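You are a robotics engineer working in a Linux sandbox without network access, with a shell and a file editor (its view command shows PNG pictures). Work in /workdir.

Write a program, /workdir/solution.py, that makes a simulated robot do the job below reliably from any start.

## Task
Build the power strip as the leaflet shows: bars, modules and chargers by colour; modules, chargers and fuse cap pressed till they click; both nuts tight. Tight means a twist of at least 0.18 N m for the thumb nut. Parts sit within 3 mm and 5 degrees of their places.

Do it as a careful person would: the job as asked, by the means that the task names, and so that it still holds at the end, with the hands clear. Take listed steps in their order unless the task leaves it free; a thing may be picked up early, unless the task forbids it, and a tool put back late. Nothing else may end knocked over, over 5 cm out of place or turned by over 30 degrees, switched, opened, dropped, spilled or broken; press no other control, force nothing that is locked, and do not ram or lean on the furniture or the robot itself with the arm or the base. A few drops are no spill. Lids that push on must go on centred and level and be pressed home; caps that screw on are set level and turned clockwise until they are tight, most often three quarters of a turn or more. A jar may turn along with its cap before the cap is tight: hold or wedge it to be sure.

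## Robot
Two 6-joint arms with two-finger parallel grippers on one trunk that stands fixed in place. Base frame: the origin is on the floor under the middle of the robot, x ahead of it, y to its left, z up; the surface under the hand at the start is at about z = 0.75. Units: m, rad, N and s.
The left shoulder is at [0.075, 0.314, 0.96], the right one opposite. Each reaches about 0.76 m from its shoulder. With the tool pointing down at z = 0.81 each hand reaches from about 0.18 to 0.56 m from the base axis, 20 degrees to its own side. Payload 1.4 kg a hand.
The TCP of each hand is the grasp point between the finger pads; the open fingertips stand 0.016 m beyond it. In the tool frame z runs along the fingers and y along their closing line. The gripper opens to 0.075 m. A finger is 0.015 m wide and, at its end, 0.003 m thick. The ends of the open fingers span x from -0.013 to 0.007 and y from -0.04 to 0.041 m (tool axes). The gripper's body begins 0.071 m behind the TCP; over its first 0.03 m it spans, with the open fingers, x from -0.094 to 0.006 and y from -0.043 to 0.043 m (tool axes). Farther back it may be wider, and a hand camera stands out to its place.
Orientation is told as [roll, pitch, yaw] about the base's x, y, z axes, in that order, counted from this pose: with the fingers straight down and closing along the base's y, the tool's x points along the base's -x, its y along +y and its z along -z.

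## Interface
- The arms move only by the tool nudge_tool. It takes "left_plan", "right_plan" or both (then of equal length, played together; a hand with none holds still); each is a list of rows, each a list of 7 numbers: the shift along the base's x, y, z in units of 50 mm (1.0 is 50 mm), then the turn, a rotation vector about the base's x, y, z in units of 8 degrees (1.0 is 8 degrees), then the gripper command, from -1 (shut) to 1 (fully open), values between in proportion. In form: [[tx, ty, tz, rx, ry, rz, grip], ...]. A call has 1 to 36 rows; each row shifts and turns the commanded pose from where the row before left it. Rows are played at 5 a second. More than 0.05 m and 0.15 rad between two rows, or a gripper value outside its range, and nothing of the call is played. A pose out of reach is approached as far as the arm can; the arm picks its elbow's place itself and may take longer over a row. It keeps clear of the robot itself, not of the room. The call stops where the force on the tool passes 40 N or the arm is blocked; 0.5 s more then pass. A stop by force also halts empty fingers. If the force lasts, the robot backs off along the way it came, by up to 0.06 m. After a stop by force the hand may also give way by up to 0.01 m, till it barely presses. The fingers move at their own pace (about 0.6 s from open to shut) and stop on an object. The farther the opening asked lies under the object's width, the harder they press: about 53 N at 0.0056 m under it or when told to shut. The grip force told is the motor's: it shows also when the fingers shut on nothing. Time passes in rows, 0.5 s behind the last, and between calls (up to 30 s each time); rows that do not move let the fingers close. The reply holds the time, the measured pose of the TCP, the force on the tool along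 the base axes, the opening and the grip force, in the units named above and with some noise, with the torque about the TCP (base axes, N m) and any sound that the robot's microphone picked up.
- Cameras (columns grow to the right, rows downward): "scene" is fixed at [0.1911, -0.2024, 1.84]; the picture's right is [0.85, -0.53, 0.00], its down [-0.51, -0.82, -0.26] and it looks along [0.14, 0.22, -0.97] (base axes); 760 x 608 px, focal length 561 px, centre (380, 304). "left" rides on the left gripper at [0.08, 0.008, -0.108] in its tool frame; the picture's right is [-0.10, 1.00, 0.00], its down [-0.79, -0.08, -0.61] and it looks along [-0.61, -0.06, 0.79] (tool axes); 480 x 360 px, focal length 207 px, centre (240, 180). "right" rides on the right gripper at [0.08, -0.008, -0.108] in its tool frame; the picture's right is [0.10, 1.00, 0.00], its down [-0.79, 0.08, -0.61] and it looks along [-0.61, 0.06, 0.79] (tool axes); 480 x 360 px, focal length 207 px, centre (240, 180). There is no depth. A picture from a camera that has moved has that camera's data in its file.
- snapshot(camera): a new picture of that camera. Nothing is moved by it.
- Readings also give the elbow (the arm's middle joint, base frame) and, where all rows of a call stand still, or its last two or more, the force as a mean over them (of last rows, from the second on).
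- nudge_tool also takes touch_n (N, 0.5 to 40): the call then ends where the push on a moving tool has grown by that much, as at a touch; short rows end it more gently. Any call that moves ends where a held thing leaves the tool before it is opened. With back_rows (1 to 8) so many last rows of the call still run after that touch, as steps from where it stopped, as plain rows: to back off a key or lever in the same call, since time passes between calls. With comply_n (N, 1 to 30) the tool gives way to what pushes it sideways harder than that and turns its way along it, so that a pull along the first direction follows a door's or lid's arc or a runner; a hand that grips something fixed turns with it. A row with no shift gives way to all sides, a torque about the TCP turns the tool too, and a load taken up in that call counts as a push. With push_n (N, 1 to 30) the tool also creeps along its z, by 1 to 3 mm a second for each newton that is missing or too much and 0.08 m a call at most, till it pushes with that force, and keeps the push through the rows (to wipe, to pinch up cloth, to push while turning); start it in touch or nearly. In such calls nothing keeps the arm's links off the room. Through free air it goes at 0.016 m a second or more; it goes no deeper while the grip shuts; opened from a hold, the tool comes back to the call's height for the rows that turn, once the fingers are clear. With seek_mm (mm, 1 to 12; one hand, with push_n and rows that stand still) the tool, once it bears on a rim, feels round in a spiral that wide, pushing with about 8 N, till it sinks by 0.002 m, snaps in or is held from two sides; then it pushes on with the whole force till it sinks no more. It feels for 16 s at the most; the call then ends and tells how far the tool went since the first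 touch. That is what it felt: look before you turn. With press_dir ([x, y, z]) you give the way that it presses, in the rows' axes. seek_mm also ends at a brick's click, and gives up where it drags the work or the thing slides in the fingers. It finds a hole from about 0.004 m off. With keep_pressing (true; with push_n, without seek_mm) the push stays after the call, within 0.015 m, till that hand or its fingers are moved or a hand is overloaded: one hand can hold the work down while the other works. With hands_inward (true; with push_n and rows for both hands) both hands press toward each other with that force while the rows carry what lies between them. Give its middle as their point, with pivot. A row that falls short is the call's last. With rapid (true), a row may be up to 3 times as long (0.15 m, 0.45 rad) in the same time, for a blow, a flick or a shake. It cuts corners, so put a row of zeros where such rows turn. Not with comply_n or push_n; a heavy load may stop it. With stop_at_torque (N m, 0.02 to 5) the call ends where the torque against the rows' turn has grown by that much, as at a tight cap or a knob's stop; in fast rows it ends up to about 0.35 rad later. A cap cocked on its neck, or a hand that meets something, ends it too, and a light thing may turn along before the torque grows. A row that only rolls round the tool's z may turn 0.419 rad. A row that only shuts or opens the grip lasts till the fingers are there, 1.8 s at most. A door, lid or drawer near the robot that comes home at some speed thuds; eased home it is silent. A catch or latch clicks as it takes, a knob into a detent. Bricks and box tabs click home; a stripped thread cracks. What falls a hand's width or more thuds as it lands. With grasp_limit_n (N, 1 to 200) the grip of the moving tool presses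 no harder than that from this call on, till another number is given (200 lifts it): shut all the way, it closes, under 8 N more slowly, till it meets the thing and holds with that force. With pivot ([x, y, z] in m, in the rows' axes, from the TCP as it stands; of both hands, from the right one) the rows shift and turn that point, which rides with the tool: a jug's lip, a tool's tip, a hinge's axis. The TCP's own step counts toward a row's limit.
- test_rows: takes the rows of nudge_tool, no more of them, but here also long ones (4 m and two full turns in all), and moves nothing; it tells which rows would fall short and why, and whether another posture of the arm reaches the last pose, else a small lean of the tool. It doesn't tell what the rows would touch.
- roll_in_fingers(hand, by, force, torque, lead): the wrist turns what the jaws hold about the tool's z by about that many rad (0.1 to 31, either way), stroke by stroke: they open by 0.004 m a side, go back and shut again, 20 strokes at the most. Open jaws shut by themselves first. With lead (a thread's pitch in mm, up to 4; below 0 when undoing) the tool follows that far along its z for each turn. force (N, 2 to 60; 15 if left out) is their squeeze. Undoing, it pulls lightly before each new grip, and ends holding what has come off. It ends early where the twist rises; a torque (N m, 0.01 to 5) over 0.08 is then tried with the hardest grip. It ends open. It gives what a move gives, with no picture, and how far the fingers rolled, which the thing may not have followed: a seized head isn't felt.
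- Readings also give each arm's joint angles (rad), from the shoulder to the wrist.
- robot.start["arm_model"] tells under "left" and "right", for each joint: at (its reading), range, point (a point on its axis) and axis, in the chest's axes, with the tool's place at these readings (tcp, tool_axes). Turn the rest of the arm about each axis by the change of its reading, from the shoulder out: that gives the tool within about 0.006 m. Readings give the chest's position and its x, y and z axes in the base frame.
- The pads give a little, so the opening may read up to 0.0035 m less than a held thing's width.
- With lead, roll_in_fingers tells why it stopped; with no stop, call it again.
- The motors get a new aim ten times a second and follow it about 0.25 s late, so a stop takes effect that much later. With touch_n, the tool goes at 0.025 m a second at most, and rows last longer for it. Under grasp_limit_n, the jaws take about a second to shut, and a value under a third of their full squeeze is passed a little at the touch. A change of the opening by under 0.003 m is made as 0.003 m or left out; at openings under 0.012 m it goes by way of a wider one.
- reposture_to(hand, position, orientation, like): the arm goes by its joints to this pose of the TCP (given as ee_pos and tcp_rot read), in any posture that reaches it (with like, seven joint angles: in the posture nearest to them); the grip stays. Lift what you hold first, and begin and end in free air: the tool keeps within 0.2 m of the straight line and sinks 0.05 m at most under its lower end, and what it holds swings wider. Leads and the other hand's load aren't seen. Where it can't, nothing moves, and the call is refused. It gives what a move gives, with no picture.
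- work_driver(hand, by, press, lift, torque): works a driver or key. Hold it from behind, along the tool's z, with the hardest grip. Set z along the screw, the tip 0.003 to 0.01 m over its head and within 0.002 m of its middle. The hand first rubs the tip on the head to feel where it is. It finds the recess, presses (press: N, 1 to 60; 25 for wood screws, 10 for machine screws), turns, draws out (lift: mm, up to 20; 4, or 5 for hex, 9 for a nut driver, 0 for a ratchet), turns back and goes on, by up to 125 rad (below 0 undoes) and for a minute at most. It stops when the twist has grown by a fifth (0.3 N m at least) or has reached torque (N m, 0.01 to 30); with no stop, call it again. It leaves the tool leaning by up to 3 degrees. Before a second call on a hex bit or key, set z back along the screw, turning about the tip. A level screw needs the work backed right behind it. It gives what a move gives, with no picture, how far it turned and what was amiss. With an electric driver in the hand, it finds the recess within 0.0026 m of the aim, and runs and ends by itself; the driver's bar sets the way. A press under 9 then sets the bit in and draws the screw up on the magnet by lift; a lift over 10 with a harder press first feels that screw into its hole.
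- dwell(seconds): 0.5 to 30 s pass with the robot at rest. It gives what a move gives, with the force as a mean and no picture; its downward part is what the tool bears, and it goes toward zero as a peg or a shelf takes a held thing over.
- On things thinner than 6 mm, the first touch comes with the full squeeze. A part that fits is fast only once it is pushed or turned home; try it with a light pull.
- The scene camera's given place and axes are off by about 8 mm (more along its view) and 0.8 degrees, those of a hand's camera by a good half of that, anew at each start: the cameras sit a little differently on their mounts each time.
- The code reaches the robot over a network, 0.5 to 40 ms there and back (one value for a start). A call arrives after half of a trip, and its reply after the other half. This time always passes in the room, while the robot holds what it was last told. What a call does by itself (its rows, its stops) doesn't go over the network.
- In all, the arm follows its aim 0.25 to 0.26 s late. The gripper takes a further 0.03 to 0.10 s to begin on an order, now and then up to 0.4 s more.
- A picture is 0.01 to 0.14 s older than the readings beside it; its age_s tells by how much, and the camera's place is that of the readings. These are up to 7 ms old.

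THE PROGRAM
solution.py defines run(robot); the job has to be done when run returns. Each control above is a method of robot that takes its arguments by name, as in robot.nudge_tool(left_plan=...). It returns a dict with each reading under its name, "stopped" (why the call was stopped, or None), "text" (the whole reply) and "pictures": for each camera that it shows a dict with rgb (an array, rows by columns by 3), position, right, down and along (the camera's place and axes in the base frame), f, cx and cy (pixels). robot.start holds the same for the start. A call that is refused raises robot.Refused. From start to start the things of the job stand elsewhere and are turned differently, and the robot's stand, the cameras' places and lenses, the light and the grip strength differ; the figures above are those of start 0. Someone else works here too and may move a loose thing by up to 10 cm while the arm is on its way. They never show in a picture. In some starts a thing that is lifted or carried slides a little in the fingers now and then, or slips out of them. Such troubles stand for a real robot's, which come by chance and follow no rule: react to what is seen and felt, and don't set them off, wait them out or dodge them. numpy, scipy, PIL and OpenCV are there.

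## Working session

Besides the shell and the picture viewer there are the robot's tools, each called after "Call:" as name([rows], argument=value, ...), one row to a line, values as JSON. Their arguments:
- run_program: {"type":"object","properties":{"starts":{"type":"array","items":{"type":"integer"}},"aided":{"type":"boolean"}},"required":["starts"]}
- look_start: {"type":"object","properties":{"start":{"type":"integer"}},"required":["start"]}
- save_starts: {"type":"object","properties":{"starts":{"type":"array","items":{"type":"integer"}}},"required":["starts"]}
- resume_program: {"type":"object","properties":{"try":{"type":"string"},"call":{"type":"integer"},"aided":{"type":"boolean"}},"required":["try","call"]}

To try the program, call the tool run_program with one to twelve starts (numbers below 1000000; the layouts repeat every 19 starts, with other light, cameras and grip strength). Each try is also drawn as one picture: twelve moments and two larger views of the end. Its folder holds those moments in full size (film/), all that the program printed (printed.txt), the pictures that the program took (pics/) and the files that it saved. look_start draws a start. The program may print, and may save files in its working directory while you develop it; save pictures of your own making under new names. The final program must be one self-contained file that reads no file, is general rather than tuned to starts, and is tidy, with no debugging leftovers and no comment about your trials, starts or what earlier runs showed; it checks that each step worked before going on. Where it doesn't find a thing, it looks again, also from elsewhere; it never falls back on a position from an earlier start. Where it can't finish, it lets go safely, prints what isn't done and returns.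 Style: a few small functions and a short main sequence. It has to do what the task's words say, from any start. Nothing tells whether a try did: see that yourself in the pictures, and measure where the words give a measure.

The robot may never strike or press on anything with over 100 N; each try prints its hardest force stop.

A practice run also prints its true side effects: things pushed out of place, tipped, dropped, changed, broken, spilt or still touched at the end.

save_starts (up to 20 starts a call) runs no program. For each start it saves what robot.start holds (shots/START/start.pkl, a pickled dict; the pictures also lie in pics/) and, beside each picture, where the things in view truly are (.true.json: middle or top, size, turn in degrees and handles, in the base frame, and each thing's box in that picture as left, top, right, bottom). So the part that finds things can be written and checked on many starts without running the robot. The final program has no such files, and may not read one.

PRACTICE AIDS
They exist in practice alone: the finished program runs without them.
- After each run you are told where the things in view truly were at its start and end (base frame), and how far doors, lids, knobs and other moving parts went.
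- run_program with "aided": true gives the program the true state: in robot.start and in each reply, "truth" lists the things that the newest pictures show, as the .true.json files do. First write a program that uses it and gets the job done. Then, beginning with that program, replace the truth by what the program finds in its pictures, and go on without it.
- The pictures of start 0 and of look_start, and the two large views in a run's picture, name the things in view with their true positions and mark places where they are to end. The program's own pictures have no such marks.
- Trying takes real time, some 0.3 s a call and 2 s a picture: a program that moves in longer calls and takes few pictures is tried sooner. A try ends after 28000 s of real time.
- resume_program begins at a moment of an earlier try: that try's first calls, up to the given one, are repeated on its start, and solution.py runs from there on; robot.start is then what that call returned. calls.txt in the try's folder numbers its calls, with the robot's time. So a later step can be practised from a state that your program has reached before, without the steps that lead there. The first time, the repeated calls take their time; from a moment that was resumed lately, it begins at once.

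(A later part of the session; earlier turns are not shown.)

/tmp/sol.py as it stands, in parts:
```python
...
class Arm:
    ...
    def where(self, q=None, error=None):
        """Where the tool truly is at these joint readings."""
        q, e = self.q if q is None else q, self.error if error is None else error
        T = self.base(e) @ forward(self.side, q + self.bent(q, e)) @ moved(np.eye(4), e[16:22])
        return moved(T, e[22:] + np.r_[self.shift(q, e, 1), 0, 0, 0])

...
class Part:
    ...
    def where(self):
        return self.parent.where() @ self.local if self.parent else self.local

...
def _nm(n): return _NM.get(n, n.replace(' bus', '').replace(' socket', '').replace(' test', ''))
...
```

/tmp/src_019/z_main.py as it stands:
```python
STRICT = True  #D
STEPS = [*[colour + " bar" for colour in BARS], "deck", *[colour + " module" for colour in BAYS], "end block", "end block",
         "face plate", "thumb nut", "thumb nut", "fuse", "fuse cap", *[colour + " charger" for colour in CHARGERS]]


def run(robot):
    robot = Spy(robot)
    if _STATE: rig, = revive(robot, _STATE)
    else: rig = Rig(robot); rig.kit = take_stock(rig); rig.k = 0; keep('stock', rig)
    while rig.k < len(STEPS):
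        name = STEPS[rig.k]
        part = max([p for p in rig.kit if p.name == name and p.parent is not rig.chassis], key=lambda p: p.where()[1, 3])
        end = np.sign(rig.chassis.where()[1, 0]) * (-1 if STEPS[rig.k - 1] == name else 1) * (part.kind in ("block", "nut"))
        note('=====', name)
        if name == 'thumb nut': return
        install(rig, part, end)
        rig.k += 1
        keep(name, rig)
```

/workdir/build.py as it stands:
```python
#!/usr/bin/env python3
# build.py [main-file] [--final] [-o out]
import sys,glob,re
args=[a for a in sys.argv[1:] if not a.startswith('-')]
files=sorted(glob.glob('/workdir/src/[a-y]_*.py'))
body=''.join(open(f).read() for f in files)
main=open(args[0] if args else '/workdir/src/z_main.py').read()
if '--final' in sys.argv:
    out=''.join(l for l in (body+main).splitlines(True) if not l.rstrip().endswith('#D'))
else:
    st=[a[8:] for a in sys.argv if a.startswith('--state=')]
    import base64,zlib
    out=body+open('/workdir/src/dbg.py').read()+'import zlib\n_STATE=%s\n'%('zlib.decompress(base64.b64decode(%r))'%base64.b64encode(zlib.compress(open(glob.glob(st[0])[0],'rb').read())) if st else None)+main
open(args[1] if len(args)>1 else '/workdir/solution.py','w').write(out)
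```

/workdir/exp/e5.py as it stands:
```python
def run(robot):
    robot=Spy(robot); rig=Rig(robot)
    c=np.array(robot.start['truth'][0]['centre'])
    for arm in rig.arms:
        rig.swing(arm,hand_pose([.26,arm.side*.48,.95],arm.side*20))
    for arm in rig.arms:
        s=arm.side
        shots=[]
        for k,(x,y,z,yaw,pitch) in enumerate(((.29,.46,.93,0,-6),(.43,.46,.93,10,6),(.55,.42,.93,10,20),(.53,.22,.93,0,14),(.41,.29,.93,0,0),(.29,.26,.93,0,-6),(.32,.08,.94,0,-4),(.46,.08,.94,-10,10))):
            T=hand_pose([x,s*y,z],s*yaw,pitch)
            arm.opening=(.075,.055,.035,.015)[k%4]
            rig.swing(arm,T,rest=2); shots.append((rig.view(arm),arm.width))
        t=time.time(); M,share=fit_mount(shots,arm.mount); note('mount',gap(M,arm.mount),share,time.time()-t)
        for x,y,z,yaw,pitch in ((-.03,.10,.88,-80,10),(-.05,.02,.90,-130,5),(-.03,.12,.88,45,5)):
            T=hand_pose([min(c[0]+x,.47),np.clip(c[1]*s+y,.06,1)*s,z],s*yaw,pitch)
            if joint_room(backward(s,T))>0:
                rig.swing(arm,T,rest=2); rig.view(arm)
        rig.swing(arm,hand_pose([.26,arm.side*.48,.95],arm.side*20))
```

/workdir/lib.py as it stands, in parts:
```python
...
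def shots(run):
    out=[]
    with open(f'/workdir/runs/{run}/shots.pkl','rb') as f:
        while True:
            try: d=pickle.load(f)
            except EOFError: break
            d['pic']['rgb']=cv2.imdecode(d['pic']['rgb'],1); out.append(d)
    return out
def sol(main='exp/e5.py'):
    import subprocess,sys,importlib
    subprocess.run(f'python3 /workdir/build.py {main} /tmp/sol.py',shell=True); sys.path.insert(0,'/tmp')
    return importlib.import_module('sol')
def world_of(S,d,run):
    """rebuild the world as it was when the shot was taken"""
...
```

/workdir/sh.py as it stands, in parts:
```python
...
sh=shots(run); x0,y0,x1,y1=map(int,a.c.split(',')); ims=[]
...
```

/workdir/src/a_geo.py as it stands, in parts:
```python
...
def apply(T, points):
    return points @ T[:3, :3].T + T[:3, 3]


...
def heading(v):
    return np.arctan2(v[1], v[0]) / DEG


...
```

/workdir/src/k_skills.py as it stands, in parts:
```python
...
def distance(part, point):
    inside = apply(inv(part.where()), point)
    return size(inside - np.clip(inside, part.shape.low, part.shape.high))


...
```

```bash
cd /workdir && export OMP_NUM_THREADS=1 && python3 sh.py 032_start58 49 50 55 54 -s 1.7 -c 0,0,480,260 -k 2; cat > tr.py <<'E'
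# tr.py RUN name idx...: estimate vs truth, relative to chassis
from lib import *
import sys
S=sol(); S.note=lambda *a:None
run,name=sys.argv[1:3]; sh=shots(run)
for i in map(int,sys.argv[3:]):
    w,arm,v=world_of(S,sh[i],run); T={S._nm(t['name']):t for t in sh[i]['truth']}
    p=min([p for p in w.parts if p.name==name],key=lambda p:S.distance(p,arm.where()[:3,3])); ch=[p for p in w.parts if p.name=='chassis'][0]
    c=lambda p:S.apply(p.where(),(p.shape.low+p.shape.high)/2)*1e3
    e=lambda p:'%s y%.1f t%.1f'%(c(p),S.heading(p.where()[:3,0]),np.arccos(abs(p.where()[2,2]))/S.DEG)
    t=lambda n:'%s y%s t%s'%(np.array(T[n]['centre'])*1e3,T[n]['yaw'],T[n].get('tilt')) if n in T else None
    print(i,arm.name[0],'est',e(p),'true',t(name),'| ch',e(ch),t('chassis'))
E
python3 tr.py 032_start58 'green bar' 49 51 53 55 57 63 69 75 81
```

```text
49 l est [538.9 -24.5 810.9] y93.2 t0.8 true [535. -28. 807.] y-88.0 t5 | ch [540.8 -25.8 785.5] y-86.9 t0.0 [538. -29. 784.] y-87.0 t0
51 l est [535.9 -26.6 793.3] y93.0 t1.3 true [533. -31. 794.] y-88.0 t0 | ch [540.4 -26.1 785.5] y-86.9 t0.0 [538. -29. 784.] y-87.0 t0
53 l est [540.6 -24.8 789.9] y93.2 t0.2 true [537. -29. 790.] y-87.0 t1 | ch [540.5 -26.2 785.5] y-86.9 t0.0 [538. -29. 784.] y-87.0 t0
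55 l est [541.2 -24.1 782.3] y93.4 t0.3 true [538. -28. 783.] y-87.0 t1 | ch [540.5 -26.2 785.5] y-86.9 t0.0 [538. -29. 784.] y-87.0 t0
57 l est [542.4 -26.3 788.7] y93.0 t0.6 true [540. -30. 787.] y-88.0 t3 | ch [540.5 -26.2 785.5] y-86.9 t0.0 [538. -29. 784.] y-87.0 t0
63 l est [541.3 -26.1 778.6] y93.1 t0.1 true [538. -30. 776.] y-87.0 t3 | ch [540.4 -26.3 785.5] y-86.9 t0.0 [538. -29. 784.] y-87.0 t0
69 l est [541.5 -25.4 775. ] y93.2 t0.3 true [539. -30. 773.] y-88.0 t3 | ch [540.4 -26.4 785.5] y-86.9 t0.0 [538. -29. 784.] y-87.0 t0
75 l est [541.6 -25.4 773.5] y93.2 t0.4 true [539. -30. 771.] y-88.0 t2 | ch [540.5 -26.4 785.5] y-86.9 t0.0 [538. -29. 784.] y-87.0 t0
81 l est [540.9 -24.9 773.3] y93.3 t0.2 true [538. -30. 771.] y-87.0 t2 | ch [540.5 -26.4 785.5] y-86.9 t0.0 [538. -29. 784.] y-87.0 t0
```

View /workdir/v/a.png

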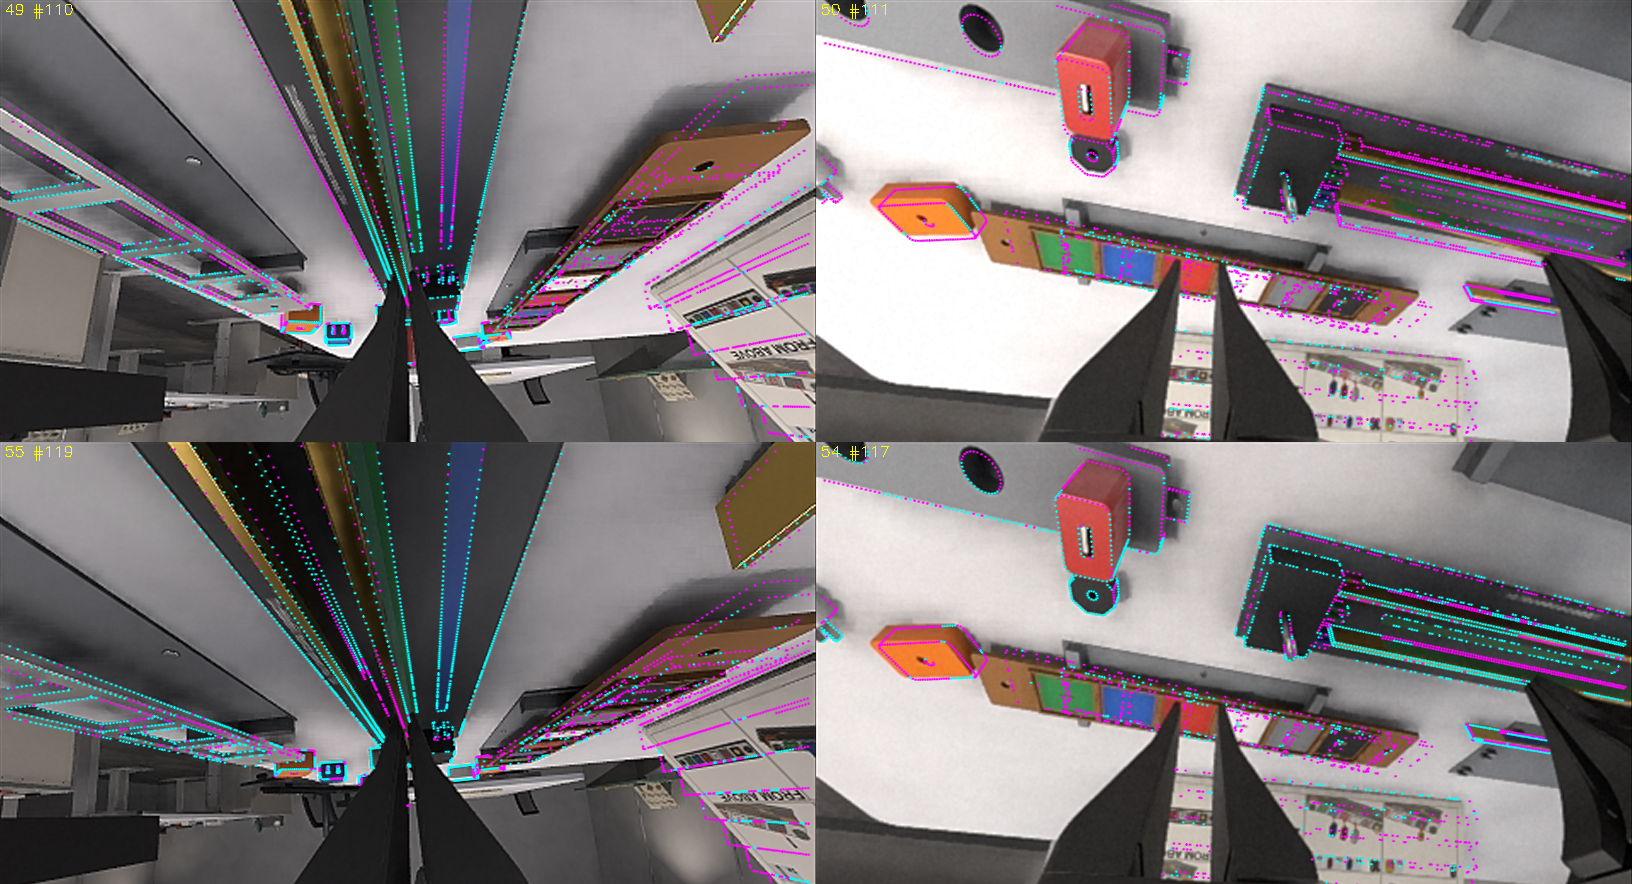

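```bash
cd /workdir && wc -l src/*.py && cat src/k_skills.py src/y_job.py src/z_main.py
```

```text
   98 src/a_geo.py
   66 src/b_shape.py
   94 src/c_parts.py
  183 src/d_view.py
   53 src/dbg.py
  143 src/e_arm.py
  152 src/f_world.py
   78 src/g_motion.py
  193 src/h_find.py
  156 src/i_plan.py
   85 src/j_survey.py
  305 src/k_skills.py
   27 src/y_job.py
   15 src/z_main.py
 1648 total
# ---------------------------------------------------------------- picking up and setting down

def backed(hand, height):
    """A tool pose drawn up along the fingers' faces."""
    return moved(hand, unit(Z - hand[2, 1] * hand[:3, 1]) * height)


def park(rig, arm):
    if not arm.held and size(gap(arm.where(), lookout(arm, *PARKED))[:3]) > 0.04:
        rig.follow(arm, route(rig.world, arm, lookout(arm, *PARKED)))


def travel(rig, arm, T):
    park(rig, rig.arms[arm.side > 0])
    rig.follow(arm, route(rig.world, arm, T), rest=2)


def distance(part, point):
    inside = apply(inv(part.where()), point)
    return size(inside - np.clip(inside, part.shape.low, part.shape.high))


def slips(part):
    """How far a part may have got since it was last seen."""
    if isinstance(part.parent, Arm):
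        return [doubt((3, 0.3, 3), (0.5, 6, 0.5))]
    return [] if part.parent else [doubt((4, 4, 0), (0, 0, 1.5 if part.long else 6))]


def look(rig, arm, *wanted):
    """Measures the wanted things and those near a hand in a new picture. Gives those that are where they should be."""
    view, world = rig.view(arm), rig.world
    near = [p for p in world.parts if p.kind != "leaflet" and (p in wanted or distance(p, arm.where()[:3, 3]) < 0.08)]
    seen = [p for p in sorted(near, key=lambda p: p is not arm.held) if (world.see(arm, view, p, slips(p)) or 0) >= p.proof]
    return seen + [part.parent for part in seen]


def find_again(rig, part):
    """Looks for a part around where it was last, then from ever more places."""
    last, views = part.where()[:3, 3], []
    posts = sorted(product([arm for arm in rig.arms if not arm.held], LOOKOUTS), key=lambda post: size(lookout(post[0], *post[1])[:3, 3] - last))
    for group, reach in ((posts[:4], 0.14), (posts[4:8], 0.3), (posts[8:], 2.0)):
        for arm, place in sorted(group, key=lambda post: post[0].side):
            travel(rig, arm, lookout(arm, *place))
            views.append(rig.view(arm))
        if identify(rig, views, part, size(GRID - last[:2]) < reach):
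            return
    raise Trouble("it was not found")


def gape(world, part, hand, width):
    """How far the fingers can open around a part."""
    relief = Relief(world, [part])
    fitting = [extra for extra, margin in GAPES if relief.room(hand[None], fingers_at(width + extra), margin)[0] > 0]
    return min(width + max(fitting, default=GAPES[-1][0] + MM), OPEN)


def let_go(rig, arm, part):
    arm.held = None
    rig.grip(arm, gape(rig.world, part, arm.where(), arm.width + MM))
    rig.line(arm, backed(arm.where(), 0.045))


def approach(rig, arm, part, grasp, width):
    """Brings the open fingers around a part, looking at it on the way."""
    tips = apply(part.where() @ grasp, fingers_at(width + 0.025))[:, 2].min()
    clear = apply(part.where(), part.shape.corners)[:, 2].max() - tips + 6 * MM
    arm.opening = min(width + 0.025, OPEN)
    travel(rig, arm, backed(part.where() @ grasp, clear + 0.02))
    for _ in range(2):
        if part not in look(rig, arm, part):
            rig.world.forget(part)
            raise Trouble("it is not where it was")
        arm.opening = gape(rig.world, part, part.where() @ grasp, width)
        rig.reach(arm, backed(part.where() @ grasp, clear), 1.5 * MM)
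    rig.reach(arm, part.where() @ grasp, 1.2 * MM)
    if clear < 11 * MM:
        rig.line(arm, part.where() @ grasp, press=5, learn=0)


def lift(rig, arm):
    """Draws the held part up, ever harder if it sticks, and then out from under the robot's chest."""
    top = raised(arm.where(), 0.03)
    for pull in (0, 3, 6, 10, 15, 21):
        rig.line(arm, top, 0.006, press=-pull, learn=0)
        if arm.where()[2, 3] > top[2, 3] - 0.014:
            break
    else:
        raise Trouble("it is stuck")
    under = CHEST[:, 0].max() + 0.025 - apply(arm.held.where(), arm.held.shape.corners)[:, 0].min()
    if under > 0 or pull:
        rig.line(arm, moved(arm.where(), X * max(under, 0)))


def pick(rig, arm, part, taken, held, width):
    world, giver, tips = rig.world, part.parent, not np.allclose(taken, held)
    part.failed.append(part.where() @ taken)
    approach(rig, arm, part, taken, width)
    look(rig, arm); told(part)  #D
    part.home = part.home if giver in (*rig.arms, rig.chassis) else part.where()
    for squeeze in (6,) if tips else (15, 200) if part.long else (200,):
        rig.grip(arm, 0, squeeze)
    if not max(width - 4 * MM, MM) < arm.width < width + 4 * MM:
        raise Trouble("the fingers did not close on it")
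    world.attach(part, arm, doubt((0.5, 4, 0.5), (40 if tips else 3, 1, 5)))
    world.expect(part, inv(held), doubt((50, 0.5, 50), (1, 50, 1)))
    arm.held, arm.held_width = part, width
    if giver in rig.arms:
        let_go(rig, giver, part)
    else:
        lift(rig, arm)
    if tips:
        rig.grip(arm, 0)
    look(rig, arm, part)
    part.failed.pop()
    told(part); note("in hand", gap(part.local, inv(held)), arm.width)  #D


def free_stops(rig, part):
    """Poses at which a small part can be left on the table: where it lies, or where other parts lay."""
    if part.long or part.kind == "fuse":
        return []
    rest = usual_rests(part)[-1]
    spots = rig.spots + [part.where()[:2, 3]] * (part.parent is None)
    stops = np.array([pose([*spot, 0]) @ turned(Z, yaw) @ rest for spot in spots for yaw in range(0, 360, 15)])
    return list(stops[Relief(rig.world, [part]).room(stops, part.shape.points[::3], 4) > -MM])


def set_down(rig, arm, T):
    part = arm.held
    travel(rig, arm, raised(T, 0.02) @ inv(part.local))
    look(rig, arm)
    rig.reach(arm, raised(T, 5 * MM) @ inv(part.local), 1.5 * MM)
    rig.line(arm, T @ inv(part.local), 0.004, press=1.5, learn=0)
    rig.world.put(part, None, T, lying_doubt(part, 3, 4))
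    let_go(rig, arm, part)


def offer(rig, part):
    """Lifts a bar that lies flat by its edges and holds it up tilted, so that the other hand can take it by its faces."""
    T = part.where()
    side = 1 if T[1, 3] > 0 else -1
    lying_ahead = turned(Z, 90 * np.sign(T[1, 0]) - heading(T[:3, 0])) @ pose(axes=T[:3, :3])
    meeting = pose([0.35, -0.06 * side, 0.87]) @ turned(Z, -50 * side) @ turned(Y, -45) @ lying_ahead
    arm, grasp, _ = cheapest_way(rig.world, part, Grasps(part, [45 * side * np.sign(T[1, 0])]), [meeting], [])
    pick(rig, arm, part, *grasp)
    travel(rig, arm, meeting @ inv(part.local))
    return Grasps(part, [-10 * side * np.sign(T[1, 0])])


def free_hands(rig):
    """Sets down whatever is still held, and draws the hands back."""
    for arm in rig.arms:
        part = arm.held
        if part and arm.width > max(arm.held_width - 4 * MM, 0.8 * MM):
            stops = np.array([part.home, *free_stops(rig, part)])
            hands = stops @ inv(part.local)
            costs = reach_costs(arm, hands) + crowd_costs(Relief(rig.world, [part]), hands, np.full(len(hands), arm.width))
            set_down(rig, arm, stops[costs.argmin()])
        elif part or arm.opening == 0:
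            if part:
                rig.world.attach(part, None, doubt(1, 1))
                rig.world.forget(part)
            let_go(rig, arm, part)


# ---------------------------------------------------------------- putting in place

# For each kind: its height in place, how far above that it meets a rim, and is past it (mm), and the pushes that seat it (N).
CLICK = [14, 22, 29, 34, 34]
TIGHT = 0.36
FITS = {"bar": (17, 20, 4, [5]), "deck": (28, 41, 31, [4]), "module": (33.1, 4, 2, CLICK), "block": (33, 36, 28, [4]),
        "plate": (53, 16, 3, [6]), "nut": (61.4, 7.6, 2.5, [2]), "fuse": (49, 16, 14.5, [14, 22, 30, 30]), "cap": (61, 12, 3, CLICK),
        "charger": (61.4, 16, 12.5, CLICK)}


def seats(part, end=0):
    """The poses on the chassis at which a part is in its place."""
    colour = "black" if part.kind in ("fuse", "cap") else part.name.split()[0]
    x, y = (0, BARS[colour]) if part.kind == "bar" else (BAYS.get(colour, end * STUD), 0)
    yaws = range(0, 360, {"deck": 360, "nut": 15, "fuse": 15, "cap": 15}.get(part.kind, 180))
    rolls = (0, 180) if part.kind == "bar" else (0,)
    return [shifted(x, y, FITS[part.kind][0]) @ turned(Z, yaw) @ turned(X, roll) for yaw in yaws for roll in rolls]


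def offset(rig, part, seat):
    return gap(inv(rig.chassis.where()) @ part.where(), seat)


def holding_at(rig, part, seat, step):
    """The tool pose that holds a part this step away from its seat."""
    return rig.chassis.where() @ moved(seat, np.array(step)) @ inv(part.local)


def post_watcher(rig, arm):
    """Brings a free hand's camera over the end of the chassis that is on its side."""
    end = max(apply(rig.chassis.where(), np.outer(ENDS, X) * 0.22), key=lambda point: point[1] * arm.side)
    posts = np.array([hand_pose([end[0] + 0.02 - pitch * 2 * MM, end[1], 0.89], -10 * arm.side, pitch) for pitch in (5, 15, 25, 35)])
    travel(rig, arm, posts[reach_costs(arm, posts).argmin()])
    return arm


def height_over(rig, part, seat):
    """How far a part's higher end is over its seat."""
    step = offset(rig, part, seat)
    return step[2] + abs(step[4]) * 0.135 * part.long


def press_home(rig, arm, seat, pushes):
    """Pushes the held part down ever harder. Tells whether it snapped in or, if it is not meant to, got all the way down."""
    rig.heard = ""
    rig.line(arm, holding_at(rig, arm.held, seat, Z * 0), 0.005, press=1, learn=0)
    note("  off", offset(rig, arm.held, seat))  #D
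    for push in pushes:
        rig.follow(arm, [arm.q], rest=3, press=push, learn=0)
        if "snap" in rig.heard:
            break
    for ease in (3, 0.5)[push < 10:]:
        rig.follow(arm, [arm.q], press=ease, learn=0)
    rig.world.loosen(rig.chassis, doubt((1, 1, 0), (0, 0, 0.3)))
    note("PRESSED", "snap" in rig.heard, push, offset(rig, arm.held, seat))  #D
    return "snap" in rig.heard if pushes is CLICK else height_over(rig, arm.held, seat) < 3.5 * MM


def work_in(rig, arm, eyes, seat):
    """Lowers the held part into its seat; where it lands on a rim, it hops to a new spot, ever farther out."""
    part, misses, stalls = arm.held, 0, 0
    _, rim, depth, pushes = FITS[part.kind]
    while misses < 25:
        for eye in eyes:
            look(rig, eye, part, rig.chassis)
        height = height_over(rig, part, seat)
        inside = height < (depth + min(0.4 * misses, 2.5)) * MM
        if inside and press_home(rig, arm, seat, pushes):
            return
        blocked = bool(inside or stalls > 1 or stalls and arm.force[2] > 1.8)
        misses, stalls = misses + blocked, 0 if blocked else stalls
        aside = 0.3 * MM * np.sqrt(max(misses - 2, 0)) * np.array([np.cos(2.4 * misses), np.sin(2.4 * misses)])
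        drop = max((4 + 3 * stalls) * MM, 0.6 * (height - rim * MM))
        levels = height + np.r_[np.array([6, 6, 3, 0] * blocked) * MM, -drop / 2, -drop]
        rig.follow(arm, arm.joints_for([holding_at(rig, part, seat, [*aside, level]) for level in levels]),
                   learn=0.5 if height - drop > (rim + 2) * MM else np.array([0.4, 0.4, 0, 0, 0, 0.4]) * (not stalls))
        stalls = stalls + 1 if height_over(rig, part, seat) > height - MM else 0
        note("  off", round(height * 1e3, 1), offset(rig, part, seat), aside * 1e3, blocked, arm.force)  #D
    raise Trouble("it does not go in")


def fit(rig, arm, seat):
    part = arm.held
    travel(rig, arm, holding_at(rig, part, seat, Z * (FITS[part.kind][1] + 25) * MM))
    eyes = [arm, post_watcher(rig, rig.arms[arm.side > 0])] if part.long else [arm]
    keep("over " + part.name, rig)  #D
    work_in(rig, arm, eyes, seat)
    rig.world.attach(part, rig.chassis, doubt(1.5, 2))
    let_go(rig, arm, part)
    seen = part in look(rig, arm, part)
    note("PLACED", part.name, seen, offset(rig, part, seat)); told(part); told(rig.chassis)  #D
    rig.world.expect(part, seat, doubt((1, 0.5, 1), (0.3, 0.3, 30)) if part.kind in ("nut", "fuse", "cap") else doubt((1, 0.5, 0.3), (0.3, 0.3, 1)))


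def twist_home(rig, arm):
    """Twists ever harder; tells whether what is held withstands the twist of a tight nut."""
    for twist in np.arange(0.5, 1.5, 0.1):
        rig.follow(arm, [arm.q], rest=2, press=2, twist=twist, learn=0)
        if arm.twist > TIGHT:
            return True
    return False


def tighten(rig, nut):
    """Screws a nut down by quarter turns till it is tight."""
    stroke = np.array([turned(Z, -angle) for angle in np.arange(0, 106, 7.5)])
    grasps = np.array([shifted(z=8) @ turned(Z, yaw) @ turned(Y, -pitch) @ DOWN @ inv(PAD)
                       for yaw in np.arange(22.5, 360, 45) for pitch in range(-10, 41, 5)])
    costs = np.array([reach_costs(arm, nut.where() @ stroke[:, None] @ grasps, 0.01).clip(0, 99).mean(0) for arm in rig.arms])
    arm, grasp = rig.arms[costs.min(1).argmin()], grasps[costs.min(0).argmin()]
    approach(rig, arm, nut, grasp, 26.4 * MM)
    joints, opening = arm.joints_for(nut.where() @ stroke[:13] @ grasp), arm.opening
    for _ in range(36):
        rig.grip(arm, 0)
        if rig.follow(arm, joints[1:], press=2, learn=0, stop_at_torque=0.15) and twist_home(rig, arm):
            rig.follow(arm, [arm.q], learn=0)
            note("TIGHT", _, arm.twist)  #D
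            let_go(rig, arm, nut)
            return rig.world.put(nut, rig.chassis, raised(nut.local, -5 * MM), doubt(0.5, (0.3, 0.3, 15)))
        rig.grip(arm, opening)
        rig.follow(arm, joints[size(joints - arm.q).argmin()::-1], learn=0.3)
    raise Trouble("it does not get tight")


def carry(rig, part, places):
    """Carries a part to its place, if need be by way of spots from where it can be taken better."""
    if part not in rig.world.parts:
        find_again(rig, part)
    for _ in range(4):
        grasps = offer(rig, part) if part.kind == "bar" and abs(part.where()[2, 2]) < 0.5 else Grasps(part)
        stops = free_stops(rig, part)
        arm, grasp, index = cheapest_way(rig.world, part, grasps, [rig.chassis.where() @ seat for seat in places], stops)
        pick(rig, arm, part, *grasp)
        if index < len(places):
            return fit(rig, arm, places[index])
        set_down(rig, arm, stops[index - len(places)])
    raise Trouble("it cannot be taken the right way round")


# ---------------------------------------------------------------- the job

def leaflet_steps(rig, kit):
    """What is to be done, in the leaflet's order; parts of one kind go from left to right."""
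    leftward, steps = np.sign(rig.chassis.where()[1, 0]), []
    for kind in FITS:
        parts = sorted([part for part in kit if part.kind == kind], key=lambda part: -part.where()[1, 3] * (kind != "bar"))
        ends = (leftward, -leftward) if kind in ("block", "nut") else repeat(0)
        for part, places in sorted(zip(parts, map(seats, parts, ends)), key=lambda job: -leftward * job[1][0][0, 3]):
            steps += [(carry, part, places)] + [(tighten, part)] * (kind == "nut")
    return steps


def attempt(rig, skill, part, *details):
    """Tries a step till it has worked, and tells whether it did."""
    for _ in range(ATTEMPTS):
        try:
            free_hands(rig)
            skill(rig, part, *details)
            return True
        except Trouble as trouble:
            print(f"{part.name}: {trouble}")
            note("TROUBLE", part.name, trouble); keep("trouble", rig)  #D
    return False


ATTEMPTS = 4
def run(robot):
    robot = Spy(robot)
    try:
        if _STATE: rig, = revive(robot, _STATE)
        else: rig = Rig(robot); rig.kit = take_stock(rig); rig.steps = [(s[0].__name__, *s[1:]) for s in leaflet_steps(rig, rig.kit)]; keep('stock', rig); note('MISSING', [p.name for p in rig.kit if p not in rig.world.parts])
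        while rig.steps:
            skill, part, *details = rig.steps[0]
            note('=====', skill, part.name); _TW[:] = [1] * (skill == 'tighten')
            if not attempt(rig, globals()[skill], part, *details): break
            rig.steps.pop(0); keep(part.name, rig)
        free_hands(rig)
        for arm in rig.arms: park(rig, arm)
        print('left', len(rig.steps), rig.steps[:1] and rig.steps[0][1].name)
    except Exception as e:
        import traceback; note(traceback.format_exc()); print('EXC', repr(e)[:200])
```

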